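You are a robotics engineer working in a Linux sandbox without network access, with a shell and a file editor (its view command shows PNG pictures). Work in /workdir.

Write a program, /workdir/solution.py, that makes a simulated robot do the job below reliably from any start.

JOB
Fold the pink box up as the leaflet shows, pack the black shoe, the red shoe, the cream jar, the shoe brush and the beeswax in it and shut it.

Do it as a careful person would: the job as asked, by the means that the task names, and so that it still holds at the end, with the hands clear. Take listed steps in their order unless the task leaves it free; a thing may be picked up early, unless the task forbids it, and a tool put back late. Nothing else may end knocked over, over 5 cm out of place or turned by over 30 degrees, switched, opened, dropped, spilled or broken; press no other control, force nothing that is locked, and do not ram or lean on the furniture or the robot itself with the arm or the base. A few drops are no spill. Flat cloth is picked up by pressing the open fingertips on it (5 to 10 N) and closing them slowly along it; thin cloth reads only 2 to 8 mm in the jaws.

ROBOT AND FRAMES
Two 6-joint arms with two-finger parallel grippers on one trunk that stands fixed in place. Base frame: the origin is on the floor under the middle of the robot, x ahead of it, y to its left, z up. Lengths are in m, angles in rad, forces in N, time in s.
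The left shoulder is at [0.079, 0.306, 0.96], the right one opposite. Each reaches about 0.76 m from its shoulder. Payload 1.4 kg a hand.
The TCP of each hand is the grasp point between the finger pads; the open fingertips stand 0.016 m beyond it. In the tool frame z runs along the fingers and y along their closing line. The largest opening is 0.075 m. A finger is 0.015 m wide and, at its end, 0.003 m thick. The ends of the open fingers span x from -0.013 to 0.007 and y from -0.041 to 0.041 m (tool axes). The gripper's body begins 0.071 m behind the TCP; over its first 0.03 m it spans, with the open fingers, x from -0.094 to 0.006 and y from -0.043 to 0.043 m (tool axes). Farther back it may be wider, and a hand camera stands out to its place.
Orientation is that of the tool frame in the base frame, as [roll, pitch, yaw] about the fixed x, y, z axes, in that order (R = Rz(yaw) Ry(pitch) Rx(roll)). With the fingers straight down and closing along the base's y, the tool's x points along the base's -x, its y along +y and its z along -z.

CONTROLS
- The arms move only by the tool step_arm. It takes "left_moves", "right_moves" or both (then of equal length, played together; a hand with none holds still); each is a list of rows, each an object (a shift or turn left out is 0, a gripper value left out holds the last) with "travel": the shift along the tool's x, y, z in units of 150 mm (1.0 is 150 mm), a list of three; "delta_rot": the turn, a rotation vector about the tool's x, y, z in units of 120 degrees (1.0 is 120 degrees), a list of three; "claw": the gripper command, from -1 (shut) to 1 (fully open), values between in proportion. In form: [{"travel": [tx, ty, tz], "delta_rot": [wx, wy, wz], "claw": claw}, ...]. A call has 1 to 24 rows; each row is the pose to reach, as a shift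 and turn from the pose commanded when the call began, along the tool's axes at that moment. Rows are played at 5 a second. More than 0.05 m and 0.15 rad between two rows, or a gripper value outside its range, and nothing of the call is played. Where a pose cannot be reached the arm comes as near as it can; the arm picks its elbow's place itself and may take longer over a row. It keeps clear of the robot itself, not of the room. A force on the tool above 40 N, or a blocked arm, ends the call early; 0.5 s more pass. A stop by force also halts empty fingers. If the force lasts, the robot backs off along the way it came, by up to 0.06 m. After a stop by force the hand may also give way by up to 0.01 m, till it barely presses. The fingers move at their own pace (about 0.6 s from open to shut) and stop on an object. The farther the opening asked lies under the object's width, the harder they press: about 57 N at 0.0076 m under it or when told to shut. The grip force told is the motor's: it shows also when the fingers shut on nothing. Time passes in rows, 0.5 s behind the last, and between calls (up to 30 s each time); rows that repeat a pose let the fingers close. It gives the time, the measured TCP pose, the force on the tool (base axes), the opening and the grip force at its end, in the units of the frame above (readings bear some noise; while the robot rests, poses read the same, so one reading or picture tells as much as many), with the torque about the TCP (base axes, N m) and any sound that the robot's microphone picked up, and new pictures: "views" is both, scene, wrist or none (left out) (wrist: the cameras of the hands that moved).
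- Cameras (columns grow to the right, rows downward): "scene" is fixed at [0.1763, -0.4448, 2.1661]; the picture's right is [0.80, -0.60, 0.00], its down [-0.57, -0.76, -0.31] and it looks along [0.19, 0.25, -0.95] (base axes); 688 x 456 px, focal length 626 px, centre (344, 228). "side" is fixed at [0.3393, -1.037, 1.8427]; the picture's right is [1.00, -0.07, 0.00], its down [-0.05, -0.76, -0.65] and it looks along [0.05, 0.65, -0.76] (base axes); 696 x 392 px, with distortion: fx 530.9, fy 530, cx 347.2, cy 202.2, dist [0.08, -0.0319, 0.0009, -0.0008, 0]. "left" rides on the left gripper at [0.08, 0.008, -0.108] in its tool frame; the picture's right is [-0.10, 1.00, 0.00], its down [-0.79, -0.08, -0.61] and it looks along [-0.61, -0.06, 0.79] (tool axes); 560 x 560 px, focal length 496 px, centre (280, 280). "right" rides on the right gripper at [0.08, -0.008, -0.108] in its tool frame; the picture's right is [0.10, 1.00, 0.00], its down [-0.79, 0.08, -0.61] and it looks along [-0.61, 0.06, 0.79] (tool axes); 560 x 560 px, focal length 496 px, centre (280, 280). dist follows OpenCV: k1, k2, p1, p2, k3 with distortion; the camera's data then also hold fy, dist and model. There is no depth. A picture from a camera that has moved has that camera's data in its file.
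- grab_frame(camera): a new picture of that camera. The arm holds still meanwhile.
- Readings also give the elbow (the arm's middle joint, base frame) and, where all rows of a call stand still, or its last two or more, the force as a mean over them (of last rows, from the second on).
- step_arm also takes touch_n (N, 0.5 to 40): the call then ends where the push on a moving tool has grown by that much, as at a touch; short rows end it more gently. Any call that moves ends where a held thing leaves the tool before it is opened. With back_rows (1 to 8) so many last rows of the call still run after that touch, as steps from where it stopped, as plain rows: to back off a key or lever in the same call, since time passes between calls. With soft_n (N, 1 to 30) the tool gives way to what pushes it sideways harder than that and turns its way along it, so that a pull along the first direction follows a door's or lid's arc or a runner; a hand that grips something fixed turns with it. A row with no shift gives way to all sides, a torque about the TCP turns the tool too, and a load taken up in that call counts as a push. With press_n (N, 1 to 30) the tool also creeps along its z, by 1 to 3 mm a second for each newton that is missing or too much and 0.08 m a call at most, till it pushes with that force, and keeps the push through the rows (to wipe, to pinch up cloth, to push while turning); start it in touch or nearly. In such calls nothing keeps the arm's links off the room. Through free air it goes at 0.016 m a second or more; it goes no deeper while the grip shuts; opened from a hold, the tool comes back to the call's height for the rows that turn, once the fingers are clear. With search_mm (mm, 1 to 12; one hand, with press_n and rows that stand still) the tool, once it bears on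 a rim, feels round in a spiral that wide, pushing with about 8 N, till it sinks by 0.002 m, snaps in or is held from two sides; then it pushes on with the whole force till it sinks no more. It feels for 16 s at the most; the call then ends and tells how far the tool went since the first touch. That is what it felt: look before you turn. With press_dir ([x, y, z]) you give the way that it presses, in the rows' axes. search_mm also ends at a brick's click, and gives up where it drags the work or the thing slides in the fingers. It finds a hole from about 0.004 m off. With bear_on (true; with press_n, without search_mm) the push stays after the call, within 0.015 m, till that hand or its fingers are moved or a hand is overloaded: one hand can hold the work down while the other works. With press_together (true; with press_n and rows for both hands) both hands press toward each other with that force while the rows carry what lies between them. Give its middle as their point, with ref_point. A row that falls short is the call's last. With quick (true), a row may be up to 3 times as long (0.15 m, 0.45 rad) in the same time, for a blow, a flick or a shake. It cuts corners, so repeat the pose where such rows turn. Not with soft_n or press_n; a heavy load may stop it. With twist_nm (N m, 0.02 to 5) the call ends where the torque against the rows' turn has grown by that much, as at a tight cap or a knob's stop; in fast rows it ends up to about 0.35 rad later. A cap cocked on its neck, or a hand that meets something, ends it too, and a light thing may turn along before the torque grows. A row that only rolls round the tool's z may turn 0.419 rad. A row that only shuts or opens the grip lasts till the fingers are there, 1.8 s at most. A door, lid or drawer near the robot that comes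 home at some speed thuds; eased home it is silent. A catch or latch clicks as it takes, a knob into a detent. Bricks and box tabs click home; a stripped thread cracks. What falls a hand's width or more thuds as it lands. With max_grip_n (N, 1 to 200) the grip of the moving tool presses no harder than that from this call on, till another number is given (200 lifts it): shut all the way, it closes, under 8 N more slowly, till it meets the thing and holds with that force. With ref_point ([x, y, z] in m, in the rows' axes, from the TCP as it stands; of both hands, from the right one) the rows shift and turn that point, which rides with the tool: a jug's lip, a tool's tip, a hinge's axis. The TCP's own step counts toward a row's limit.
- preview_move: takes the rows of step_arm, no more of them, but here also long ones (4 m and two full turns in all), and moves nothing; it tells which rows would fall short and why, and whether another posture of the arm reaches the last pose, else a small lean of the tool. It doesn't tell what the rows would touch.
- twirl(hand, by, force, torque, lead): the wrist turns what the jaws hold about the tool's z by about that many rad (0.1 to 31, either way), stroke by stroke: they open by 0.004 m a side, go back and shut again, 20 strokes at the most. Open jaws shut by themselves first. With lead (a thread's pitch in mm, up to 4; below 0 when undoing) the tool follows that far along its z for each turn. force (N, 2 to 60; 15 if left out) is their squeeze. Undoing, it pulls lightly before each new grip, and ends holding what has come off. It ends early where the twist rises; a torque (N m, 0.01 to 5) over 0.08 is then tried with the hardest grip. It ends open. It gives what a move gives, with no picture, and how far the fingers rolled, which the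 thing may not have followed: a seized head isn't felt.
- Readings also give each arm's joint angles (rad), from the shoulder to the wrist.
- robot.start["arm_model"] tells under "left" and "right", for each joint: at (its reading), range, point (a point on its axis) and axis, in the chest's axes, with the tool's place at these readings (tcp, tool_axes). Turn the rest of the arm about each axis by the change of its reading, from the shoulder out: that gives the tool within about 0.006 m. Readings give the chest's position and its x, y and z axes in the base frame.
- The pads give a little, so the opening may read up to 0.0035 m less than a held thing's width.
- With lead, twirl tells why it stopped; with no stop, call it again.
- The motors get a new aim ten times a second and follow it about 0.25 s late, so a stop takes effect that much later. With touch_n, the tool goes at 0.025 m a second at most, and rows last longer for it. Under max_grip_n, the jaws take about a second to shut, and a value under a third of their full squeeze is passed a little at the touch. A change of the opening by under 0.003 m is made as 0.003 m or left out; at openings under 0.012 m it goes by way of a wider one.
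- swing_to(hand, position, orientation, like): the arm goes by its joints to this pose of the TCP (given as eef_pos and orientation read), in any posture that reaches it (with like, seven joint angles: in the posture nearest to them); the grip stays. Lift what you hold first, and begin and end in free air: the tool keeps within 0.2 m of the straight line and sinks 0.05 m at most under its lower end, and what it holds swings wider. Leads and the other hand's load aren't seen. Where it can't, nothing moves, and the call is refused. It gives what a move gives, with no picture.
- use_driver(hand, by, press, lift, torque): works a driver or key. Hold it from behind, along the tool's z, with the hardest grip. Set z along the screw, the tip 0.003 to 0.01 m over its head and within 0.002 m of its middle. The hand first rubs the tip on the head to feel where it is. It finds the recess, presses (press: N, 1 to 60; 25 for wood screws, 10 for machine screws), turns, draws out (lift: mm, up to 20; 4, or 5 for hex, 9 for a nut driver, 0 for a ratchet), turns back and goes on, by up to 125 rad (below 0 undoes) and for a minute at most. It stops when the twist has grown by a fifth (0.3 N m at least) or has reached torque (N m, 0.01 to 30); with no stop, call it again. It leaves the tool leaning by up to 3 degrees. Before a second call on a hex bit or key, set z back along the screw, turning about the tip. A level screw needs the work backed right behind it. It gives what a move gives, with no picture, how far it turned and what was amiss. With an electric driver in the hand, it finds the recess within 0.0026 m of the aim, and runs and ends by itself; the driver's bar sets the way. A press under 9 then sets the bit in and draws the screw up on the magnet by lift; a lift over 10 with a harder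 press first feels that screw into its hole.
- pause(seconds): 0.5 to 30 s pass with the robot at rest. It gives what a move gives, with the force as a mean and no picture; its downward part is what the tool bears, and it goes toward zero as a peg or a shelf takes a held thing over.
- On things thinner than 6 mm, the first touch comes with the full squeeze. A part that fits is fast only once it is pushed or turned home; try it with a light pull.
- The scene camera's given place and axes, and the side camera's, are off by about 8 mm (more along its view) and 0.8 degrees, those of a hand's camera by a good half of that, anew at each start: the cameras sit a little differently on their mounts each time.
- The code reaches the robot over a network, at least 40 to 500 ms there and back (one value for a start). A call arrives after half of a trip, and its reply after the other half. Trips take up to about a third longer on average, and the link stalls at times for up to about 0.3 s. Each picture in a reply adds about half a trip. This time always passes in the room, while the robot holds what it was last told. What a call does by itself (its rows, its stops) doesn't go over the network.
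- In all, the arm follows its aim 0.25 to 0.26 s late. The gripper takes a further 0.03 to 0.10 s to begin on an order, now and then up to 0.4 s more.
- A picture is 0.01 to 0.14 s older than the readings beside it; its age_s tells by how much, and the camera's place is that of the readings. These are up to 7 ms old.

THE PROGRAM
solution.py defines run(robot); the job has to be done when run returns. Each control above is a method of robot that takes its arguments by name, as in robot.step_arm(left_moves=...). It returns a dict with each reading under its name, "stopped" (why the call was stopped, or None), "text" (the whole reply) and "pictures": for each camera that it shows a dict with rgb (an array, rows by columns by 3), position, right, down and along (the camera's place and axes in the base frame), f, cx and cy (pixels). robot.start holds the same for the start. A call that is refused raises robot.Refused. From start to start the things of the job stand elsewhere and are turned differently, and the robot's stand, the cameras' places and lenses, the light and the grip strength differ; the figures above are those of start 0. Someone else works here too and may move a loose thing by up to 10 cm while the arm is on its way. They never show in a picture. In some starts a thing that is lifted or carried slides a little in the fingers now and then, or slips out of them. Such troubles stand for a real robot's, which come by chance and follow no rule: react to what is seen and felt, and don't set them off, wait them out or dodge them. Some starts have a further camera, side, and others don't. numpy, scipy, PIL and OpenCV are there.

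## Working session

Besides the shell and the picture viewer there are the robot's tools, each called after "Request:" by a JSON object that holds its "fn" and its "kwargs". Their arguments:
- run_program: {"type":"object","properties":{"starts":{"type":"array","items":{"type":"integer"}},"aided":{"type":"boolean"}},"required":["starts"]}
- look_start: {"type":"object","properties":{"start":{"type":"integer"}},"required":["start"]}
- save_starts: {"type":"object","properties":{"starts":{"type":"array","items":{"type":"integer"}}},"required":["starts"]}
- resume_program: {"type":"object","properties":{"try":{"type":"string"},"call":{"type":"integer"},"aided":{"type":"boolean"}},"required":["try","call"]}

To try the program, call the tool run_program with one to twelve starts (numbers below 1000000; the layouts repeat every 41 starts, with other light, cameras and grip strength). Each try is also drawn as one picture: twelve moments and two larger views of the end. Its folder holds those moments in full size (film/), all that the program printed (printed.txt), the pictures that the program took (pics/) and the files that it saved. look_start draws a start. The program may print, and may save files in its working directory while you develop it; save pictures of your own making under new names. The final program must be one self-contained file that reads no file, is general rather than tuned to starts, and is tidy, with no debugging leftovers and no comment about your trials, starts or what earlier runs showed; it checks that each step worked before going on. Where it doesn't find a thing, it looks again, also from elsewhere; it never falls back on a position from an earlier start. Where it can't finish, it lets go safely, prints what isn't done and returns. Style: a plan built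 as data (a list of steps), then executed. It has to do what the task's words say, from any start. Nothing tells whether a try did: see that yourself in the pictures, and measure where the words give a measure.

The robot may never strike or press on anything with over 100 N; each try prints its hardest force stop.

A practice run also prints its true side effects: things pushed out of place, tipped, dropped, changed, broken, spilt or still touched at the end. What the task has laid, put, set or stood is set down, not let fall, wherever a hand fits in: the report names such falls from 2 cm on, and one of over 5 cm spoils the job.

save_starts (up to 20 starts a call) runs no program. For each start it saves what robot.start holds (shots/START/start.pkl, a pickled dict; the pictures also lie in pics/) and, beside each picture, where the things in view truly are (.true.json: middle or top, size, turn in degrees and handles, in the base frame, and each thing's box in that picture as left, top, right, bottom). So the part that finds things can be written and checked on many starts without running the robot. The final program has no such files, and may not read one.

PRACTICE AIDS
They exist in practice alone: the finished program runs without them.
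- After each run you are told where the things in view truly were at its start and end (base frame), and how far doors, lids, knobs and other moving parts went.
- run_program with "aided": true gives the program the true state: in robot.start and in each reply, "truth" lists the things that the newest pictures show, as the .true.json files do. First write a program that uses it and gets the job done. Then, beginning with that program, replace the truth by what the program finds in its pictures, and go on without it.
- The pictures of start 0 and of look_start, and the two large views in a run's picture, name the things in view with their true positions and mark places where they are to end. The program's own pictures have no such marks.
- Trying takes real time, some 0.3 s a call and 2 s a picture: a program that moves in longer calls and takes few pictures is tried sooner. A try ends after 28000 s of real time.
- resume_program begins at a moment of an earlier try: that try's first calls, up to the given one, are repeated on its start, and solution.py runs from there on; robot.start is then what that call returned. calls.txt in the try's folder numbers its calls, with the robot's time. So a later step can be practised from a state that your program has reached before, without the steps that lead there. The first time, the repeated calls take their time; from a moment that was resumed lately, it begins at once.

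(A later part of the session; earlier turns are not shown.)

```bash
cd /workdir && cat src/h_pack.py
```

```text
# ---------------------------------------------------------------- handling the things

SLOTS = {"black shoe": (47, -24, 0), "red shoe": (47, 32, 0), "cream jar": (-82, -20, 0),
         "shoe brush": (-62, 40, 0), "beeswax": (-35, -20, 90)}
HOVER, PULL, HOPELESS = 80.0, 60.0, -8.0


class Grasp(Way):
    """The jaws take a thing across, pitched along it. If they come skewed or tilted, they turn it their way as they shut."""

    def __init__(self, name, across, pitch, along, skew=0, tilt=0, play=15):
        long, wide, high = THINGS[name]
        self.frame, self.kind = np.eye(4), (across % 180 * (long > wide), pitch, along)
        self.width = long if abs(sin(across)) > 0.9 else wide
        self.gap = min(self.width / cos(skew) + 2 * play, OPEN)
        spot = shift(z=max(high / 2, 14, 12 + self.gap / 2 * abs(sin(tilt)))) @ rz(across) @ shift(along)
        hand = DOWN @ ry(pitch) @ shift(z=10 - TIP)
        self.held, self.turn = spot @ hand, rz(skew) @ spot @ rx(tilt) @ hand
        self.cost = abs(pitch) / 10 + abs(skew) / 4 + abs(tilt) / 3 + abs(along) / 6 + (15 - play) / 4 + (self.width > wide)

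    def at(self, height, gap):
        return Pose(self.frame @ shift(z=height) @ self.turn, gap)

    def outline(self):
        return [self.at(height, self.gap) for height in (HOVER, 35, 0)]


@functools.cache
def grasps(name, plain):
    """The ways to pick a thing up, plain or of all kinds, and the ways to set it down."""
    long, wide, _ = THINGS[name]
    turns = range(0, 360, 30 if long == wide else 90 if long < 60 else 180)
    choices = list(itertools.product(turns, range(-45, 46, 15), (0,) if plain or name != "shoe brush" else (0, -17, 17)))
    skews = (0,) if long == wide else (0, -15, 15, -30, 30)
    manners = itertools.product(skews, (0,) if plain else (0, -12, 12, -24, 24), (15,) if plain else (15, 5))
    picks = [Grasp(name, *choice, *manner) for manner in manners for choice in choices]
    return Ways(picks, NOTHING), [Grasp(name, *choice, play=1) for choice in choices]


class Transfers:
    """The ways in which either hand can pick a thing up, to choose from for a goal."""

    def __init__(self, cell, name, obstacles, pose=None):
        pose = cell.things[name] if pose is None else pose
        for plain in (True, False):
            picks, places = grasps(name, plain)
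            found = {arm: picks.open_to(arm, pose, obstacles, -3 if plain else 4) for arm in cell.arms.values()}
            self.hope = max((room - pick.cost for options in found.values() for pick, room, _ in options), default=-np.inf)
            if self.hope > 8:
                break
        self.allowance = np.clip(8 - self.hope, 0, 30)      # a thing that is hard to take is taken all the same
        self.options, self.easy = [], False
        for arm, options in found.items():
            best = {pick.kind: (room, pick.given(arm, pose)) for pick, room, _ in reversed(options)}
            if best:
                self.options.append((arm, best, Ways([place for place in places if place.kind in best], NOTHING)))
            self.easy |= plain and any(abs(pick.kind[1]) <= 15 and room > 7 for room, pick in best.values())

    def best(self, goal, obstacles, least, spare):
        """The best score above the least, and the pick and the place that have it."""
        best = least, []
        for arm, picks, places in self.options:
            for place, room, _ in places.open_to(arm, goal, obstacles, spare):
                its_room, pick = picks[place.kind]
                score = min(min(room, its_room) - pick.cost + self.allowance, room)
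                if score > best[0]:
                    best = score, [pick, place.given(arm, goal)]
        return best


def hope_for(cell, name, pose=None):
    """How well a thing could be taken if the box were out of the way."""
    return max(Transfers(cell, name, np.r_[cell.fixtures, cell.loose_points(name)], pose).hope, -30)


def look_for(cell, view, name, expected):
    """A thing's pose near where it is expected, turned as little from that as can be. A grazing view tells nothing."""
    score, seen = see_thing(view, cell.world, name, [expected[:2, 3]], 26, expected[2, 3] - TABLE)
    print("  look", name, "%.2f" % score, None if seen is None else place_of(seen) - place_of(expected), "%.0f" % steepness(cell.world.camera(view)[:3, 3], expected[:3, 3]))  #D
    if score > LIKELY[name] and steepness(cell.world.camera(view)[:3, 3], expected[:3, 3]) > 38:
        return shift(*seen[:3, 3]) @ rz(place_of(expected)[2] + wrap(place_of(seen)[2] - place_of(expected)[2], min(LOOKS[name][3], 180)))


def aim_at(cell, view, name, pick):
    """Make sure that the thing still lies where the pick expects it, and let the pick follow it."""
    seen = look_for(cell, view, name, pick.frame)
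    if seen is None:
        del cell.things[name]
    else:
        cell.things[name] = seen
    expect(seen is not None and (apart(seen, pick.frame) < (20, 20)).all(), f"the {name} is not where it was")
    pick.frame = seen


def pick_up(cell, name, pick):
    arm = pick.arm
    park(cell, OTHER[arm.hand])
    aim_at(cell, peek(arm, apply(pick.frame, (0, 0, 15)), pick.at(HOVER, OPEN).tool), name, pick)
    travel(arm, pick.at(HOVER, pick.gap))
    arm.move(pick.at(45, pick.gap))
    if steepness(apply(arm.tool(), EYE), pick.frame[:3, 3]) > 45:
        aim_at(cell, cell.look(arm.hand), name, pick)
        arm.move(pick.at(40, pick.gap))
    arm.settle(1.5)
    arm.move(pick.at(0, pick.gap), step=12)
    show("astride", pick)
    expect(pick.miss()[2] < 6, f"the fingers came down on the {name}")
    arm.move(*[pick.at(0, 0.0)] * 7, max_grip_n=20)
    show("gripped", pick)
    expect(0.68 * pick.width < arm.gap() < pick.width + 9, f"the {name} is not between the jaws")
    arm.load = apply(inverse(pick.held), thing_points(name))
    arm.move(pick.at(15, 0.0), pick.at(50, 0.0), step=15, holding=True)


def set_down(cell, name, place):
    """Lower the thing to its place, allowing for how it has slid in the jaws. Tells whether it is seen to lie there."""
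    arm, goal = place.arm, place.frame
    travel(arm, place.at(50, 0.0))
    arm.settle(1.5)
    expect(arm.gap() > 10, f"the {name} slipped from the jaws")
    held = arm.tool() @ inverse(place.held)
    held = box_at(*place_of(held)) @ shift(z=held[2, 3] - TABLE)
    seen = look_for(cell, cell.look(arm.hand), name, held)
    if seen is not None:
        slid, turned = apply(inverse(arm.tool()), seen[:3, 3]) - apply(inverse(arm.tool()), held[:3, 3]), apart(seen, held)[1]
        if abs(slid[1]) < 5 and turned < 16 and max(length(slid), turned) > 3:
            place.frame = goal @ inverse(seen) @ held
    cell.things[name] = goal
    arm.move(place.at(40, 0.0), place.at(10, 0.0), place.at(-2, 0.0), step=10, holding=True)
    show("down", place)
    expect(place.miss()[2] < 13, f"the {name} did not come down to its place")
    gap = arm.gap() + 10
    arm.move(*[place.at(-1, gap)] * 3, max_grip_n=200)
    arm.load = None
    arm.move(place.at(35, gap), place.at(HOVER, gap), step=15)
    seen = look_for(cell, cell.look(arm.hand), name, goal)
    if seen is not None and (apart(seen, goal) < (20, 25)).all():
        cell.things[name] = seen
        return True
    return False


def slots(cell, name, box):
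    """A thing's places in the box: one, or two while it is empty. At the first the shoes lie to the left."""
    ends = [np.sign(pose[0, 3] * SLOTS[other][0]) for other, pose in cell.packed.items()][:1]
    x, y, yaw = SLOTS[name]
    return [box @ shift(x * end, y, CARD) @ rz(yaw) for end in ends or np.copysign(1, box[1, 0]) * np.array([1, -1])]


def take_stock(cell):
    """Count as packed what lies in the folded box, near enough to its place there."""
    box = cell.world.box()
    for name, pose in list(cell.things.items()) if cell.world.angle("inner wall") > 80 else ():
        if any((apart(pose, slot, min(LOOKS[name][3], 180)) < (22, 28)).all() for slot in slots(cell, name, box)):
            cell.packed[name] = shift(z=CARD) @ inverse(box) @ box_at(*place_of(cell.things.pop(name)))


def transfer(cell, name, pick, place):
    """Take a thing into the box or to another place on the table; if it will not go there, take it back."""
    pick_up(cell, name, pick)
    del cell.things[name]
    try:
        if set_down(cell, name, place):
            take_stock(cell)
    except (Stuck, cell.robot.Refused):
        cell.things.pop(name, None)
        if pick.arm.load is not None and pick.arm.gap() > 10:
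            set_down(cell, name, pick)
        raise
    cell.put_aside.add(name)


class Rake(Way):
    """Half-open fingers go down behind a thing, given as points, and draw it along x."""

    HEIGHT = 13.0

    def __init__(self, points, lean):
        x, _, z = points[abs(points[:, 1]) < 26].T
        behind = (x - (z - self.HEIGHT) * sin(lean) / cos(lean)).min() - 10 - FINGER_END / cos(lean)
        self.frame, self.cost = shift(behind, 0, self.HEIGHT), lean / 15
        self.turn = rz(180) @ ry(-lean) @ DOWN @ shift(z=-TIP)

    def at(self, height, pull=0.0):
        return Pose(self.frame @ shift(pull, 0, height) @ self.turn, 26.0)

    def outline(self):
        return [self.at(HOVER), self.at(40), self.at(0), self.at(0, PULL + 10), self.at(HOVER, PULL)]

    def draw(self, name):
        self.arm.move(self.at(0), step=8)
        show("behind", self)
        expect(self.miss()[2] < 8, f"the fingers came down on the {name}")
        self.arm.move(self.at(0, PULL + 10), step=8)
        show("raked", self)
        self.arm.move(self.at(4, PULL), self.at(HOVER, PULL), step=12)


class Drag(Hold):
    """Shut fingertips press on a thing that they cannot get behind, and draw it along x."""

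    def __init__(self, roll, lean):
        super().__init__((6, 0), roll, lean, (2, 0, -3), 0.0)
        self.cost += 15

    def drawn(self, height, share=0.0):
        return self.at(height, share).moved(shift(*PULL * self.frame[:3, 0]))

    def outline(self):
        return [self.at(HOVER), self.at(35), self.at(5), self.drawn(5), self.drawn(HOVER)]

    def draw(self, name):
        for height in range(THINGS[name][2] - 3, 0, -4):
            self.arm.move(self.at(height), step=6)
            show(("drag", height), self)
            if self.arm.push()[2] < -2:
                break
        self.arm.move(self.at(height, 1), self.drawn(height, 1), step=6)
        show("drawn", self)
        self.arm.move(self.drawn(height), self.drawn(HOVER), step=12)


def ways_out(cell, name):
    """The way to draw a thing toward the table's middle, if it is hard to take where it lies. Shoes are hard to hold askew."""
    if name not in cell.things or cell.drawn.count(name) > 2:
        return []
    pose, obstacles, options = cell.things[name], cell.obstacles(name), [(-np.inf, [])]
    (x, y, _), points, hope = place_of(pose), apply(pose, thing_points(name)), hope_for(cell, name)
    to_rake, to_drag = (HOPELESS, HOPELESS) if name in cell.put_aside else (16, 9) if name.endswith("shoe") else (10, HOPELESS)
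    for turn in range(-60, 61, 15) if hope < to_rake else ():
        frame = box_at(x, y, bearing(380 - x, -y / 3) + turn)
        pull = shift(*PULL * frame[:3, 0])
        here, there = apply(inverse(frame), points), apply(pull, points)
        gain = min(hope_for(cell, name, pull @ pose), 20) - hope + (max(reach_to(pose), 480) - max(reach_to(pull @ pose), 480)) / 15
        safe = cell.inside_table(there).min() > min(cell.inside_table(points).min(), 20)
        if not safe or room_to(obstacles[obstacles[:, 2] > TABLE + 8], there) < 8 or gain < (2 if hope > HOPELESS else 0):
            continue
        kinds = [Ways([Rake(here, lean) for lean in (0, 20, 35, 45, 52)], [here] * 3 + [NOTHING] * 2)]
        if hope < to_drag and not turn:
            kinds.append(Ways([Drag(roll, lean) for roll in range(0, 360, 30) for lean in range(-45, 46, 15)], NOTHING))
        gain -= abs(turn) / 20 + 5 * (Space(cell, []).room(there) < -6)
        options += [(gain + min(room, 12) - way.cost, [way.given(arm, frame)])
                    for kind in kinds for arm in cell.arms.values() for way, room, _ in kind.open_to(arm, frame, obstacles)]
    return max(options, key=lambda option: option[0])[1]


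def draw_out(cell, name, way):
    cell.drawn.append(name)
    print("== draw", name, type(way).__name__, way.arm.hand, "c%.0f" % way.cost, place_of(cell.things[name]), place_of(way.frame)[2])  #D
    park(cell, OTHER[way.arm.hand])
    high, low = way.outline()[:2]
    travel(way.arm, high)
    way.arm.move(low)
    way.arm.settle(1.5)
    way.draw(name)
    cell.things[name] = shift(*0.9 * PULL * way.frame[:3, 0]) @ cell.things[name]


def unhem(cell, name):
    for way in ways_out(cell, name):
        draw_out(cell, name, way)
        survey(cell)


class Space:
    """The part of the table that the box and the hands are going to need."""

    def __init__(self, cell, boxes, poses=()):
        points = surface(cell.world.angles(), lowest=0)
        floor = np.r_[points[points[:, 2] < 50, :2], grid(range(-100, 101, 25), range(-50, 51, 25))]
        floor = apply(np.array([cell.world.box(), *boxes]), np.c_[floor, np.zeros(len(floor))])[..., :2]
        self.floor, self.poses = cKDTree(floor.reshape(-1, 2)), stack(poses) if poses else None

    def room(self, points):
        """How much room a thing, given as points, leaves."""
        room = self.floor.query(points[:, :2])[0].min() - 14
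        return room if self.poses is None else min(room, hand_clearance(self.poses.tool, self.poses.gap, points).min() - 6)


def ways_aside(cell, name, space):
    """The pick and place that take a thing out of a space: far from the table's middle, but in easy reach."""
    obstacles = cell.obstacles(name)
    goals = box_at(*grid(np.arange(cell.near_edge + 34, 600, 25), np.arange(cell.left_edge - 34, -600, -25), range(0, 180, 30)).T)
    points = apply(goals, thing_points(name)[::3])
    crowding = np.maximum(45 - room_to(obstacles, points), 0)
    costs = np.maximum(400 - length(goals[:, :2, 3] - (390, 0)), 0) / 15 + crowding / 4 + np.maximum(abs(reach_to(goals) - 340) - 120, 0) / 8
    costs += 12 * ~in_plain_view(cell, points).all(1) + np.maximum(70 - room_to(cell.fixtures, points), 0) / 3
    usable = (cell.inside_table(points).min(1) > 8) & (crowding < 25) & (room_to(space.floor.data, points[..., :2]) > 24)
    transfers, best = Transfers(cell, name, obstacles), (-np.inf, [])
    for i in sorted(np.flatnonzero(usable), key=costs.__getitem__):
        if min(transfers.hope + transfers.allowance, 14) - costs[i] <= best[0]:
            break
        if space.room(points[i]) > 10:
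            score, ways = transfers.best(goals[i], obstacles, max(best[0] + costs[i], 0), -10)
            best = max(best, (min(score, 14) - costs[i] if ways else -np.inf, ways), key=lambda option: option[0])
    if best[1]: print("== aside", name, "%.0f" % best[0], best[1][0].arm.hand, place_of(cell.things[name]), place_of(best[1][1].frame))  #D
    return best[1]


def make_room(cell, space):
    """Put aside what lies in a space; tells whether anything did."""
    rooms = {name: space.room(apply(pose, thing_points(name))) for name, pose in cell.things.items()}
    crowding = sorted((name for name in rooms if rooms[name] < 0), key=rooms.get, reverse=True)
    for name in crowding:
        unhem(cell, name)
        ways = ways_aside(cell, name, space)
        expect(ways, f"there is no place to put the {name} aside")
        transfer(cell, name, *ways)
    return bool(crowding)
```

```bash
cd /workdir && cat src/k_run.py && cat src/d_things.py
```

```text
# ---------------------------------------------------------------- the plan

EASY, POOR, PATIENCE = 12.5, 4.0, 12        # scores of ways, and setbacks that one stage may have


class Fold:
    """A step that turns a crease, and maybe others along with it, to some angle at least. It may need another step first."""

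    def __init__(self, name, ways, act, least, after=None, along=()):
        self.name, self.ways, self.act, self.least, self.after, self.creases = name, ways, act, least, after, (name, *along)

    def done(self, cell):
        return min(map(cell.world.angle, self.creases)) >= self.least

    def ready(self, cell):
        return self.after is None or self.after.done(cell)

    def planner(self, cell):
        return functools.partial(arrange, cell, self.ways(cell.world.angles(), self.name))

    def perform(self, cell, ways):
        make_room(cell, Space(cell, [], [pose for way in ways for pose in way.outline()]))
        self.act(cell, self.name, *ways)
        survey(cell)
        expect(self.done(cell), f"the {self.name} did not stay folded")


class Crease(Fold):
    """A fold that keeps only if it has once been led far past its place."""

    def done(self, cell):
        return self.name in cell.creased and super().done(cell)


class Pack:
    """A step that puts a thing into the box. One that is hard to take waits for the others, or is brought nearer first."""

    def __init__(self, name):
        self.name = name

    def done(self, cell):
        return self.name in cell.packed

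    def ready(self, cell):
        return self.name in cell.things

    def planner(self, cell):
        if not self.ready(cell):
            return lambda box, least: (least, [])
        drags = ways_out(cell, self.name)
        if drags:
            return lambda box, least: (EASY, drags)
        if hope_for(cell, self.name) < min(max(hope_for(cell, other) for other in cell.things), 14):
            return lambda box, least: (least, [])
        transfers = Transfers(cell, self.name, cell.obstacles(self.name))
        without_box = Transfers(cell, self.name, np.r_[cell.fixtures, cell.loose_points(self.name)])
        inside = np.r_[surface(cell.world.angles()), cell.contents()]
        handy = transfers.easy or self.name in cell.put_aside
        nearer = functools.cache(lambda: ways_aside(cell, self.name, Space(cell, [])))

        def plan(box, least):
            goal, obstacles = slots(cell, self.name, box)[0], np.r_[cell.fixtures, apply(box, inside)]
            score, ways = transfers.best(goal, obstacles, least, 12)
            if without_box.hope > transfers.hope + 3:       # where it is now, the box is in the hand's way
                its_score, its_ways = without_box.best(goal, obstacles, score, 12)
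                if its_ways and sweep(its_ways[0].arm, stack(its_ways[0].outline()), obstacles)[0].min() > 10:
                    return its_score, its_ways
            return (score, ways) if (score > EASY and not transfers.allowance) or handy or not nearer() else (EASY, nearer())

        return plan

    def perform(self, cell, ways):
        (draw_out if len(ways) == 1 else transfer)(cell, self.name, *ways)
        survey(cell)


class Calibrate:
    """A step that gives an arm its bearings, and with it the camera over the table."""

    def __init__(self, hand):
        self.hand = hand

    def done(self, cell):
        return cell.arms[self.hand].calibrated

    def perform(self, cell):
        survey(cell, surroundings=True)
        calibrate(cell, self.hand)
        survey(cell, surroundings=True)


class Unhem:
    """A step that gets a thing out of an awkward place while the flat blank leaves room for that."""

    def __init__(self, name):
        self.name = name

    def done(self, cell):
        return not ways_out(cell, self.name)

    def perform(self, cell):
        unhem(cell, self.name)


def setbacks_at(cell, box):
    return sum((apart(box, other) < (35, 20)).all() for other in cell.setbacks)


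def choose_station(cell, planners):
    """The pose of the box at which the open steps are easiest, allowing for what it takes to get it there."""
    here, points = cell.world.box(), surface(cell.world.angles(), lowest=0)[::2]
    things = [cKDTree(apply(pose, thing_points(name))) for name, pose in cell.things.items()]
    routes, best = Routes(cell), [-np.inf, None]

    def cost(box):
        way, overhang = apart(box, here), -cell.inside_table(apply(box, SLABS["base"])).min()
        in_the_way = sum(thing.query(apply(box, points), distance_upper_bound=30)[0].min() < 30 for thing in things)
        moving = 0.15 + way[0] / 1000 + way[1] / 300 + 0.1 * in_the_way
        lid_away = max(box[0, 1], 0)
        return moving * (box is not here) + max(overhang, 0) / 300 + 0.5 * lid_away + 0.15 * setbacks_at(cell, box) ** 2

    def consider(boxes):
        for its_cost, box in sorted(zip(map(cost, boxes), boxes), key=lambda option: option[0]):
            worth, feasible = len(planners) - its_cost, False
            for step, planner in planners.items():
                if worth <= best[0]:
                    break
                score, ways = planner(box, POOR)
                worth -= 1 - min((score - POOR) / 12, 1) ** 2
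                feasible |= bool(ways) and step.ready(cell)
            else:
                if feasible and worth > best[0] and (box is here or routes.to(box) is not None):
                    best[:] = worth, box

    def with_room(places):
        boxes = box_at(*places.T)
        return list(boxes[box_room(cell, boxes) > 15])

    consider([here] + with_room(grid(range(300, 501, 40), range(-120, 121, 60), range(-180, 180, 30))))
    if best[0] < 0.35:
        consider(with_room(grid(range(260, 521, 20), range(-240, 241, 40), range(-180, 180, 15))))
    for steps in ((20, 30, 15), (10, 15, 7.5)):
        if best[1] is not None and best[1] is not here:
            consider(with_room(place_of(best[1]) + grid(*[(-each, 0, each) for each in steps])))
    expect(best[1] is not None, "there is no place for the box at which the arms can go on")
    print("== station", place_of(best[1]), "%.2f" % best[0])  #D
    return best[1]


def in_turn(cell, steps):
    steps[0].perform(cell)


def easiest_first(cell, steps):
    """Do one of a stage's open steps, after moving the box if none is easy where it is."""
    def best_here():
        options = [(*planner(cell.world.box(), 0.0), step) for step, planner in planners.items() if step.ready(cell)]
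        return max(options, key=lambda option: min(option[0], EASY + 4), default=(0, [], None))

    planners, cell.station = {step: step.planner(cell) for step in steps}, cell.world.box()
    score, ways, step = best_here()
    if score < EASY or setbacks_at(cell, cell.station) > 1:
        cell.station = choose_station(cell, planners)
        bring_box(cell, cell.station)
        planners = {step: step.planner(cell) for step in steps}
        score, ways, step = best_here()
    expect(ways, "the arms cannot reach what is to be done")
    note(step, score, ways)  #D
    step.perform(cell, ways)


LIFTS = [Fold(f"{end} side", lift_side_ways, lift_side, 25) for end in ENDS]
PLAN = [
    ("calibrate the arms", in_turn, [Calibrate(hand) for hand in HANDS]),
    ("bring the things within reach", in_turn, [Unhem(name) for name in THINGS]),
    ("fold up the sides", easiest_first, LIFTS + [Crease(lift.name, bend_side_ways, bend_side, 72, after=lift) for lift in LIFTS]),
    ("fold the four ears in", easiest_first,
     [Crease(f"{end} {which} ear", ear_ways, turn_flap, 70) for which in ("front", "back") for end in ENDS]),
    ("fold the front wall up, over and into its slots", easiest_first, [Fold("front wall", roll_ways, roll_front, 75, along=["inner wall"])]),
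    ("raise the back wall with the lid", easiest_first, [Fold("back wall", raise_lid_ways, raise_lid, 20)]),
    ("fold the lid's wings in", easiest_first, [Crease(f"{end} wing", wing_ways, turn_flap, 75) for end in ENDS]),
    ("fold the lid's flap in", easiest_first, [Crease("lid flap", flap_ways, turn_flap, 45)]),
    ("pack the things", easiest_first, [Pack(name) for name in THINGS]),
    ("shut the lid", easiest_first, [Fold("lid", shut_ways, shut_lid, 80, along=["back wall"])]),
]


def finish(cell, advance, steps):
    """Work at a stage till all its steps are seen to be done, or patience runs out. Tells which."""
    cell.setbacks, troubles = [], (Stuck, cell.robot.Refused)
    for _ in range(len(steps) + PATIENCE):
        if all(step.done(cell) for step in steps):
            break
        try:
            advance(cell, [step for step in steps if not step.done(cell)])
        except troubles as trouble:
            print("Setback:", trouble)
            cell.setbacks.append(cell.station)
            withdraw(cell)
            with contextlib.suppress(*troubles):
                survey(cell)
    return all(step.done(cell) for step in steps)


def run(robot):
    cell = Cell(robot)
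    cell = begin(robot)  #D
    for index, (title, advance, steps) in enumerate(PLAN):
        if skip(cell, index, title): continue  #D
        if not finish(cell, advance, steps):
            withdraw(cell)
            print("Not done:", "; ".join(stage[0] for stage in PLAN[index:]))
            return
    print("The box is folded, packed and shut.")


# ---------------------------------------------------------------- seeing the table and what stands on it

def _prism(outline, *heights):
    return [(x, y, z) for x, y in outline for z in heights]


def _oblong(half_length, half_width, middle=0):
    return [(x * half_length, middle + y * half_width) for x, y in ((1, 1), (-1, 1), (-1, -1), (1, -1))]


def _circle(radius):
    return [(radius * cos(angle), radius * sin(angle)) for angle in range(0, 360, 15)]


def _symmetric(half):
    return half + [(x, -y) for x, y in half]


# A colour is ranges of redness, yellowness and brightness, against the table's.
SHOE = (_prism([(-54, 6), (-44, 13), (20, 19), (42, 12), (56, -3), (44, -18), (24, -22), (-44, -12), (-54, -6)], 3, 12)
        + _prism(_symmetric([(-57, 3), (-45, 13), (5, 14), (32, 4)]), 27))
INSOLE = (((0.01, 0.14), (-0.09, 0.06), (0.55, 9)),
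          [_prism(_symmetric([(-54, 7), (-44, 14), (-14, 15)]), 27), _prism(_symmetric([(-8, 15), (3, 12), (14, 7)]), 27)])
LABEL = (((-0.06, 0.09), (-0.1, 0.1), (0.5, 9)), [_prism(_circle(17), 30)])

# Each thing's telling colour, the part that has it, the patches on top that have another, and its symmetry in degrees.
DARK, WOOD = ((-1, 0.1), (-1, 1), (-1, 0.56)), ((0.04, 0.2), (0.08, 0.28), (0.4, 9))
LOOKS = {"black shoe": (DARK, SHOE, INSOLE, 360),
         "red shoe": (((0.26, 1), (-0.2, 0.15), (0.1, 9)), SHOE, INSOLE, 360),
         "cream jar": (((-0.1, 0.25), (0.065, 1), (0.15, 9)), _prism(_circle(22), 22, 30), LABEL, 1),
         "shoe brush": (WOOD, _prism(_oblong(42, 13), 12, 25), (None, []), 180),
         "beeswax": (((0, 0.22), (0.27, 1), (0.15, 9)), _prism(_oblong(25, 15), 0, 22), (None, []), 180)}
TOPPLED = {"shoe brush": [(DARK, _prism(_oblong(36, 10), 15, 26), (None, []), 180),         # bristles up, and on its side
                          (WOOD, _prism(_oblong(42, 7, -6), 2, 25), (DARK, [_prism(_oblong(35, 5, 7), 23)]), 360)]}
SURE = {"black shoe": 0.42, "red shoe": 0.4, "cream jar": 0.36, "shoe brush": 0.6, "beeswax": 0.6}     # matches good enough
LIKELY = {name: 0.7 * match for name, match in SURE.items()}                                        # where a thing is expected

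# The leaflet leans back; three of its drawings tell its place (up its face, and to the left).
LEAFLET_FACE = ry(-58)
LEAFLET_DRAWINGS = np.array([[(44, 200), (81, 149), (67, 109), (20, 159)], [(43, 80), (86, 21), (69, -26), (13, 33)],
                             [(78, -106), (78, -145), (12, -145), (12, -106)]])
LEAFLET = np.r_[apply(LEAFLET_FACE, grid(np.linspace(0, 297, 16), np.linspace(-212, 212, 22), [0])),
                grid(range(20, 161, 20), (-212, 212), [0])]


def from_above(view, world, image, xs, ys, height=0.0):
    """An image resampled on a level plane over the table, its rows along x."""
    points = np.stack(np.meshgrid(xs, ys, [TABLE + height], indexing="ij"), -1)[:, :, 0]
    pixels = view.pixels(apply(inverse(world.camera(view)), points)).astype(np.float32)
    return cv2.remap(image, pixels[..., 0], pixels[..., 1], cv2.INTER_LINEAR)


def match_thing(view, world, name, look, centre, reach, yaws, grain, floor):
    """The best match (0 to 1) of a thing's look round a place, and the thing's pose there."""
    colour, body, (patch_colour, patches), _ = look
    half, height = int((THINGS[name][0] / 2 + 28) / grain), floor + THINGS[name][2] - 3
    steps = np.arange(-half - reach // grain, half + reach // grain + 1) * grain
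    in_view, coloured, pale = (from_above(view, world, image, centre[0] + steps, centre[1] + steps, height)
                               for image in (view.unhidden, view.votes(colour), view.votes(patch_colour or colour)))
    eye = world.camera(view)[:3, 3] - (*centre, TABLE)

    def drawn(points, yaw):
        rays = apply(shift(z=floor) @ rz(yaw), points) - eye
        spots = (eye + rays * (height - eye[2]) / rays[:, 2:])[:, 1::-1] / grain + half
        hull = cv2.convexHull(np.round(16 * spots).astype(np.int32))
        return cv2.fillConvexPoly(np.zeros((2 * half + 1,) * 2, np.uint8), hull, 1, shift=4)

    def share(votes, part):
        """The share of a part that has the votes, of as much of it as is in view; under half of it is too little."""
        part = (part / part.sum()).astype(np.float32)
        seen = 1 if in_view.all() else np.maximum(cv2.matchTemplate(in_view, part, cv2.TM_CCORR), 0.5)
        return cv2.matchTemplate(votes, part, cv2.TM_CCORR) / seen / 2 + 0.5

    best = (0.0, None)
    for yaw in yaws if (coloured > 0).sum() * grain ** 2 > 100 else ():
        inside, patch = drawn(body, yaw), sum(drawn(patch, yaw) for patch in patches)
        around = (cv2.distanceTransform(1 - inside, cv2.DIST_L2, 3) < 9 / grain) > inside
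        scores = share(coloured, inside > patch) * share(-coloured, around) ** 2 * (share(pale, patch) if patches else 1)
        row, column = np.unravel_index(scores.argmax(), scores.shape)
        if scores[row, column] > best[0]:
            best = scores[row, column], shift(centre[0] + steps[half + row], centre[1] + steps[half + column], TABLE + floor) @ rz(yaw)
    return best


def see_thing(view, world, name, centres, reach, floor=0.0):
    """The best match of a thing within reach of some places, and its pose. One that is not seen upright may have toppled."""
    best = 0.0, None
    for look in [LOOKS[name], *TOPPLED.get(name, ())]:
        rough = [match_thing(view, world, name, look, centre, reach, range(0, look[3], 15), 2.0, floor) for centre in centres]
        pose = max(rough, key=lambda match: match[0])[1]
        if pose is not None:
            x, y, yaw = place_of(pose)
            fine = match_thing(view, world, name, look, (x, y), 10, yaw + np.arange(-12, 13, 2), 1.0, floor)
            best = max(best, fine, key=lambda match: match[0])
        if best[0] > SURE[name] and look is LOOKS[name]:
            break
    return best


def see_table(view, world):
    """The x of the table's near edge and the y of its left one."""
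    xs, ys = np.arange(130, 620, 2.0), np.arange(-500, 560, 2.0)
    redness, yellowness, brightness = np.moveaxis(from_above(view, world, view.tints, xs, ys), 2, 0)
    plain = np.where((abs(redness) < 0.08) & (yellowness < 0.06) & (brightness > 0.05), np.log(brightness + 0.01) + 3 * yellowness, np.nan)
    rises = np.nan_to_num((plain[5:] - plain[:-5])[:, ys < 280]).clip(-0.15, 0.15).sum(1) * (xs[2:-3] < world.box()[0, 3])
    near = xs[2:-3][(rises > 0.5 * rises.max()) & (rises == maximum_filter1d(rises, 9))].max() + 1
    falls = np.nan_to_num((plain[:, :-5] - plain[:, 5:])[xs > near + 10]).clip(-0.15, 0.15).sum(0)
    return near, ys[2:-3][np.argmax(abs(falls) * (ys[2:-3] > 240))] + 1


def see_leaflet(view, world):
    """The leaflet's pose and how well it matches."""
    middles = LEAFLET_DRAWINGS.mean(1, keepdims=True)
    rims = np.concatenate([LEAFLET_DRAWINGS, (LEAFLET_DRAWINGS + np.roll(LEAFLET_DRAWINGS, 1, 1)) / 2], 1) - middles
    probes = np.concatenate([(middles + rims * scale).reshape(-1, 2) for scale in (0.3, 0.75, 1.25, 1.5)])
    probes, signs = apply(LEAFLET_FACE, np.c_[probes, np.zeros(len(probes))]), np.repeat([1, -1], len(probes) / 2)
    pink, best = np.clip((view.tints[..., 0] - 0.07) / 0.08, 0, 1), np.array([690.0, 0, 0])
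    for reach, step in (((200, 320, 36), (8, 10, 4)), ((12, 14, 4), (2, 2, 0.5))):
        places = best + grid(*[np.arange(-most, most + 0.1, each) for most, each in zip(reach, step)])
        scores = sample(pink, view.pixels(apply(inverse(world.camera(view)) @ box_at(*places.T), probes))) @ signs
        best = places[scores.argmax()]
    return box_at(*best), 2 * scores.max() / len(signs)


def see_bystanders(view, world, known):
    """Points on all that is brightly coloured and not near the known points."""
    xs, ys = np.arange(150, 860, 8.0), np.arange(-760, 560, 8.0)
    redness, yellowness, brightness = np.moveaxis(from_above(view, world, view.tints, xs, ys, 28), 2, 0)
    coloured = ((redness > 0.29) | (yellowness > 0.2) | (redness < -0.15)) & (brightness > 0.3)
    spots = grid(xs, ys)[cv2.morphologyEx(coloured.astype(np.uint8), cv2.MORPH_OPEN, np.ones((3, 3))).ravel() > 0]
    spots = spots[cKDTree(known[:, :2]).query(spots)[0] > 16]
    return np.array([(x, y, TABLE + z) for x, y in spots for z in (2, 28, 55)]).reshape(-1, 3)
```

```bash
cd /workdir && ./sb.sh 113 335 "a move was stopped" 14 30 | cut -c1-260; grep -n "stopped" runs/113_start335/calls.txt | head -20
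```

```text
 402 95 tip [-4.1 77.6] P [-2.2 0.4 0.5] g54.8/0 
 403 ('tip', 30, '30') tip [-16.2 73.8] P [-5.5 0.3 -3.1] g54.2/0 FL106 FR107 
 404 ('tip', 45, '41') tip [-22.1 70. ] P [-5. -0. -5.1] g54.4/0 FL107 FR107 
 405 ('tip', 60, '51') tip [-26.6 65.2] P [-3. -0.4 -6.8] g54.6/0 FL107 FR107 
 406 ('tip', 75, '62') tip [-29. 58.3] P [-0.9 -0.6 -8. ] g54.8/0 FL101 FR101 
 407 ('more', 1.5, '72') tip [-31.9 52. ] P [-0.6 -0.1 -6.7] g54.8/0 FL98 FR98 
 408 ('tip', 90, '86') tip [-30.4 43.4] P [ 1.3 -0.3 -6.1] g55.0/1 FL93 FR93 
 409 ('down', 36) tip [-28. 33.8] P [ 0.9 -0.4 -7.3] g42.2/0 
 410 ('down', 31) tip [-27. 30.8] P [ 0.8 -0.7 -9.9] g42.2/1 
 411 ('down', 25) tip [-25.3 26.2] P [ 0.6 -0.6 -10.6] g42.2/0 
 412 ('down', 19) tip [-26.5 20.8] P [ 1.3 -0.5 -9.5] g42.2/1 
 413 ('down', 13) tip [-26.1 20.3] P [ 1.3 -0.5 -9.6] g42.4/1 
 414 ('down', 13) tip [-31.2 1.6] P [ 3.1 -0.1 -5.2] g42.4/2 
 !! 415 stopped in row 9 (left hand): the force on the tool passed its limit at 40 N (the readings are from after the stop); the commanded pose is now the measured one
Setback: a move was stopped (stopped in row 9 (left hand): the force on the tool passed its limit at 40 N (the readings are from after the stop); the commanded pose is no
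== DO front wall score 18 at [351.2 2.2 7.6] Roll r{sense1, along0, pitch10} Hold l{}
 check ['left', 'right'] False [0. 0.]
Setback: the box is not where it was
== station [350. 45. 7.5] 0.71
== leg [351.2 2.2 7.6] [350. 45. 7.5] 4 of 4 left
 check ['left'] False [0. 0.]
Setback: the box is not where it was
== station [340. 90. 0.] 0.63
== leg [351.2 2.2 7.6] [340. 90. -0.] 6 of 6 left
 check ['left'] False [0. 0.]
Setback: the box is not where it was
== station [350. 40. 7.5] 0.57
== leg [351.2 2.2 7.6] [350. 40. 7.5] 3 of 3 left
 check ['left'] False [0. 0.]
Setback: the box is not where it was
== station [390. 0. -15.] 0.51
== leg [351.2 2.2 7.6] [390. 0. -15.] 6 of 6 right
== aside red shoe -2 left [552. 202.3 -75. ] [ 358. -252. 150.]
 look red shoe 0.69 [2. 2. 0.] 67
 491 astride miss [-0.4 -1.5 0.2] P [-0.1 0.3 0.1] g75.0/0 
 492 gripped miss [-0.3 -0.8 -1.2] P [0.1 0.4 0.2] g39.2/16 
 look red shoe 0.22 [ -6. -12. -130.8] 15
 502 down miss [-0.6 -0.5 0.3] P [-0.4 0.4 0. ] g39.2/17 
 look red shoe 0.54 [ 0. 1. -180.] 39
Setback: the box cannot be made out
== station [390. 45. -7.5] 0.68
== leg [351.2 2.2 7.6] [390. 45. -7.5] 5 of 5 left
 check ['left'] False [0. 0.]
Setback: the box is not where it was
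== station [390. 90. -15.] 0.55
```

```bash
cd /workdir && cat dev.py | head -120; cat mk.sh; cat final.py; cat t_trav.py; cat ck.py
```

```text
import pickle, base64, sys, time
np.set_printoptions(precision=1, suppress=True, linewidth=200)
SHORT = {'pink box '+k: v for k, v in {'left side':'SL','right side':'SR','left front ear':'FL','right front ear':'FR','left back ear':'BL','right back ear':'BR','front wall':'FW','wall top':'WT','inner wall':'IW','back wall':'BW','lid':'LID','left lid wing':'WL','right lid wing':'WR','lid flap':'FLAP'}.items()}
class DEV: truth = {}; seen = []; calls = 0; cell = None; resume = None; stage = 0; until = 99; log = None; views = True; t0 = time.process_time()
_print = print
def print(*a, **k):
    """Everything goes to log.txt; only the outline is printed."""
    if DEV.log is None: DEV.log = open('log.txt', 'w')
    _print(*a, file=DEV.log, flush=True)
    if not str(a[0]).startswith(('  ', ' ', '==', 'CHECK')): _print(*a)
def _take(r):
    if r.get('truth'): DEV.seen = [t['name'] for t in r['truth']]
    for t in r.get('truth') or []: DEV.truth[t['name']] = t
_call = Cell.call
def _devcall(s, name, **a):
    DEV.calls += 1; DEV.cell = s
    try: r = _call(s, name, **a)
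    except s.robot.Refused as e: print('  REFUSED', DEV.calls, name, str(e)[:200]); raise
    _take(r)
    for l in r['text'].split('\n'):
        if name != 'preview_move' and not l.startswith(('left_', 'right_', 'time', 'chest', 'taken', 'stops so far', 'left joints allow', 'right joints allow')) and l.strip(): print('  !!', DEV.calls, l[:200])
    return r
Cell.call = _devcall
_look = Cell.look
def _devlook(s, camera):
    v = _look(s, camera); w = s.world
    if DEV.views: pickle.dump(dict(camera=camera, focal=v.focal, centre=v.centre, mount=v.mount, joints=getattr(v, 'joints', None), gap=getattr(v, 'gap', None), state=w.state, cov=w.covariance.astype(np.float64), truth=dict(DEV.truth), seen=DEV.seen, call=DEV.calls, things=dict(s.things), packed=dict(s.packed), png=cv2.imencode('.png', v.raw)[1]), open('view_%04d.pkl' % DEV.calls, 'wb'))
    return v
Cell.look = _devlook
_vinit = View.__init__
def _devview(s, camera, picture, arm=None): _vinit(s, camera, picture, arm); s.raw = picture['rgb']
View.__init__ = _devview
_see_box = World.see_box
def _devsee(s, view, *a, **k):
    r = _see_box(s, view, *a, **k); print('    see', DEV.calls, view.camera, '%.2f' % r); return r
World.see_box = _devsee
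def now(name):
    k = 'pink box '+name.replace(' wing', ' lid wing'); return DEV.truth[k]['now'] if k in DEV.seen else np.nan
def hinges(): return ' '.join('%s%.0f' % (v, DEV.truth[k]['now']) for k, v in SHORT.items() if k in DEV.seen and abs(DEV.truth[k]['now']) > 1.5)
def believed(w): return ' '.join('%s%.0f' % (v, w.angle(k[9:].replace('lid wing', 'wing'))) for k, v in SHORT.items() if abs(w.angle(k[9:].replace('lid wing', 'wing'))) > 1.5)
def truebox():
    b = DEV.truth.get('pink box'); return '%.0f %.0f z%.0f yaw%.0f t%s' % (*np.array(b['centre'])*1000, b['yaw'], b['tilt']) if b else ''
def thing_errors(cell):
    poses = {**cell.things, **{n: cell.world.box() @ p for n, p in cell.packed.items()}}
    return ' '.join('%s%s' % (n[:3], np.round(p[:2, 3] - np.array(DEV.truth[n]['centre'][:2]) * 1000).astype(int)) for n, p in poses.items() if n in DEV.seen)
def checkpoint(cell, name):
    d = dict(world=cell.world.__dict__, arms={h: {k: (v.__dict__ if k == 'goal' else v) for k, v in a.__dict__.items() if k not in ('cell', 'sent')} for h, a in cell.arms.items()}, calls=DEV.calls, time=cell.readings['time'], stage=DEV.stage, truth=DEV.truth, extra={k: v for k, v in cell.__dict__.items() if k not in ('robot', 'readings', 'world', 'arms')})
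    pickle.dump(d, open('ck_%s.pkl' % name, 'wb')); print('CHECKPOINT', name, 'call', DEV.calls, 't%.0f' % cell.readings['time'], 'cpu%.0f' % (time.process_time() - DEV.t0))
def begin(robot):
    _take(robot.start); cell = Cell(robot); DEV.cell = cell
    if DEV.resume:
        d = min((pickle.loads(base64.b64decode(r)) for r in DEV.resume), key=lambda d: abs(d.get('time', 0) - robot.start['time']) * ('time' in d) + sum(1000 * abs(np.array(t['centre']) - d['truth'][t['name']]['centre']).sum() for t in robot.start.get('truth') or [] if 'centre' in t and t['name'] in d['truth'])); cell.world.__dict__.update(d['world']); DEV.calls = d['calls']; DEV.stage = d.get('stage', 0); DEV.truth = {**d['truth'], **DEV.truth}; cell.__dict__.update(d['extra'])
        for h, a in d['arms'].items():
            g = Pose(None); g.__dict__.update(a['goal']); cell.arms[h].__dict__.update(a, goal=g)
    return cell
def skip(cell, index, title):
    if index < DEV.stage or index > DEV.until: return True
    DEV.stage = index; print('== STAGE', index, title)
_easiest = easiest_first
def _deveasiest(cell, steps):
    checkpoint(cell, '%04d' % DEV.calls); return _easiest(cell, steps)
PLAN = [(t, _deveasiest if a is _easiest else a, s) for t, a, s in PLAN]
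def note(step, score, ways):
    def par(way): return type(way).__name__ + ' ' + way.arm.hand[0] + str({k: round(float(v)) for k, v in way.__dict__.items() if k in ('sense', 'pitch', 'along', 'ahead', 'skew')}).replace("'", '').replace(': ', '') + ('%s c%.0f' % (way.kind, way.cost) if hasattr(way, 'kind') else '')
    print('== DO', step.name, 'score %.0f' % score, 'at', DEV.cell.world.state[:3], *map(par, ways))
def show(tag, f):
    if hasattr(f, 'place'): print(' ', DEV.calls, tag, 'tip', f.place(), 'P', f.arm.push() @ f.frame[:3,:3], 'g%.1f/%.0f' % (f.arm.gap(), f.arm.reading('grasp_force')), hinges())
    else: print(' ', DEV.calls, tag, 'miss', (f.arm.tool()-f.arm.goal.tool)[:3,3], 'P', f.arm.push(), 'g%.1f/%.0f' % (f.arm.gap(), f.arm.reading('grasp_force')), hinges())
#!/bin/bash
# ./mk.sh X.py [checkpoint.pkl ...]
cd /workdir; cat src/*.py dev.py $(echo $1 | tr , " ") > solution.py; shift
if [ -n "$1" ]; then echo "DEV.resume = []" >> solution.py; fi
for c in "$@"; do echo "DEV.resume.append('$(base64 -w0 $c)')" >> solution.py; python3 -c "import pickle;print('$c call',pickle.load(open('$c','rb'))['calls'])"; done
python3 -m py_compile solution.py
# builds the final solution.py from src/ (no debugging lines)
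import glob, re, ast, sys
text = ''.join(open(f).read().rstrip('\n') + '\n\n\n' for f in sorted(glob.glob('/workdir/src/*.py')))
lines = [l for l in text.split('\n') if not l.endswith('#D') and not l.lstrip().startswith('show(')]
text = re.sub(r'\n{4,}', '\n\n\n', '\n'.join(lines)).rstrip('\n') + '\n'
out = sys.argv[1] if len(sys.argv) > 1 else '/workdir/solution.py'
tree = ast.parse(text); open(out, 'w').write(text)
defined = {n.name for n in ast.walk(tree) if isinstance(n, (ast.FunctionDef, ast.ClassDef))} | {n.id for n in ast.walk(tree) if isinstance(n, ast.Name) and isinstance(n.ctx, ast.Store)} | {(a.asname or a.name) for n in ast.walk(tree) if isinstance(n, (ast.Import, ast.ImportFrom)) for a in n.names}
args = {a.arg for n in ast.walk(tree) if isinstance(n, ast.arguments) for a in n.args + n.kwonlyargs + [x for x in (n.vararg, n.kwarg) if x]} | {n.name for n in ast.walk(tree) if isinstance(n, ast.ExceptHandler)}
used = {n.id for n in ast.walk(tree) if isinstance(n, ast.Name) and isinstance(n.ctx, ast.Load)}; attrs = {n.attr for n in ast.walk(tree) if isinstance(n, ast.Attribute) and isinstance(n.ctx, ast.Load)}
import builtins
print('unused', sorted(n for n in defined - used - attrs if not n.startswith('__')))
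print('undefined', sorted(used - defined - args - set(dir(builtins))))
print('unread attrs', sorted({n.attr for n in ast.walk(tree) if isinstance(n, ast.Attribute) and isinstance(n.ctx, ast.Store)} - attrs))
print(len(text.split('\n')), 'lines; longest', sorted(map(len, text.split('\n')))[-5:], 'over 140:', sum(len(l) > 140 for l in text.split('\n')))
from ck import *
import vdev
def dbg(arm,pose):
    obstacles, ends = arm.cell.obstacles(), np.array([arm.goal.tool, pose.tool]); gap=min(arm.goal.gap,pose.gap)
    print('from',np.round(ends[0][:3,3]),np.round(np.degrees(solve(arm.hand,ends[0]))),'to',np.round(ends[1][:3,3]),np.round(np.degrees(solve(arm.hand,ends[1]))))
    for level in TABLE + np.array([0, 100, 140, 180, 220, 260, 300]):
        lifted = np.array([raised(arm, end, level - end[2, 3]) for end in ends])
        if level > TABLE and (arm.plan(Pose(lifted))[2] < np.minimum(arm.plan(Pose(ends))[2], 1)).any(): print(level,'no'); continue
        q = solve(arm.hand, np.array([ends[0], *lifted, ends[1]]))
        way = forward(arm.hand, np.concatenate([np.linspace(q[i], q[i + 1], count)[1:] for i, count in enumerate((4, 24, 4))]))
        f=sweep(arm, stack([Pose(tool, gap) for tool in way]), NOTHING)[1]
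        print(level,'%.0f'%room_along(arm, np.r_[ends[:1], way], gap, obstacles),'obst %.0f'%hand_clearance(way, np.full(len(way), OPEN), obstacles).min(),np.round(off_beam(f)).astype(int), np.round(np.degrees(q[2])))
if __name__=='__main__':
    print=vdev._print if hasattr(vdev,'_print') else print
    cell=load(113,330,551); st=open_steps(cell)[0]
    sc,ways=st.planner(cell)(cell.world.box(),0.0); w=ways[0]
    dbg(w.arm,Pose(w.outline()[0].tool,OPEN))
from vdev import *
class R:
    class Refused(Exception): pass
    start=pickle.load(open('/workdir/shots/0/start.pkl','rb'))
def load(run,start,call):
    d=pickle.load(open(f'runs/{run:03d}_start{start}/ck_{call:04d}.pkl','rb')); cell=Cell(R); cell.world.__dict__.update(d['world']); cell.__dict__.update(d['extra'])
    for h,a in d['arms'].items():
        g=Pose(None); g.__dict__.update(a['goal']); cell.arms[h].__dict__.update(a,goal=g)
    return cell
def open_steps(cell):
    for title,adv,steps in PLAN[1:]:
        o=[s for s in steps if not s.done(cell)]
        if o: return o
```

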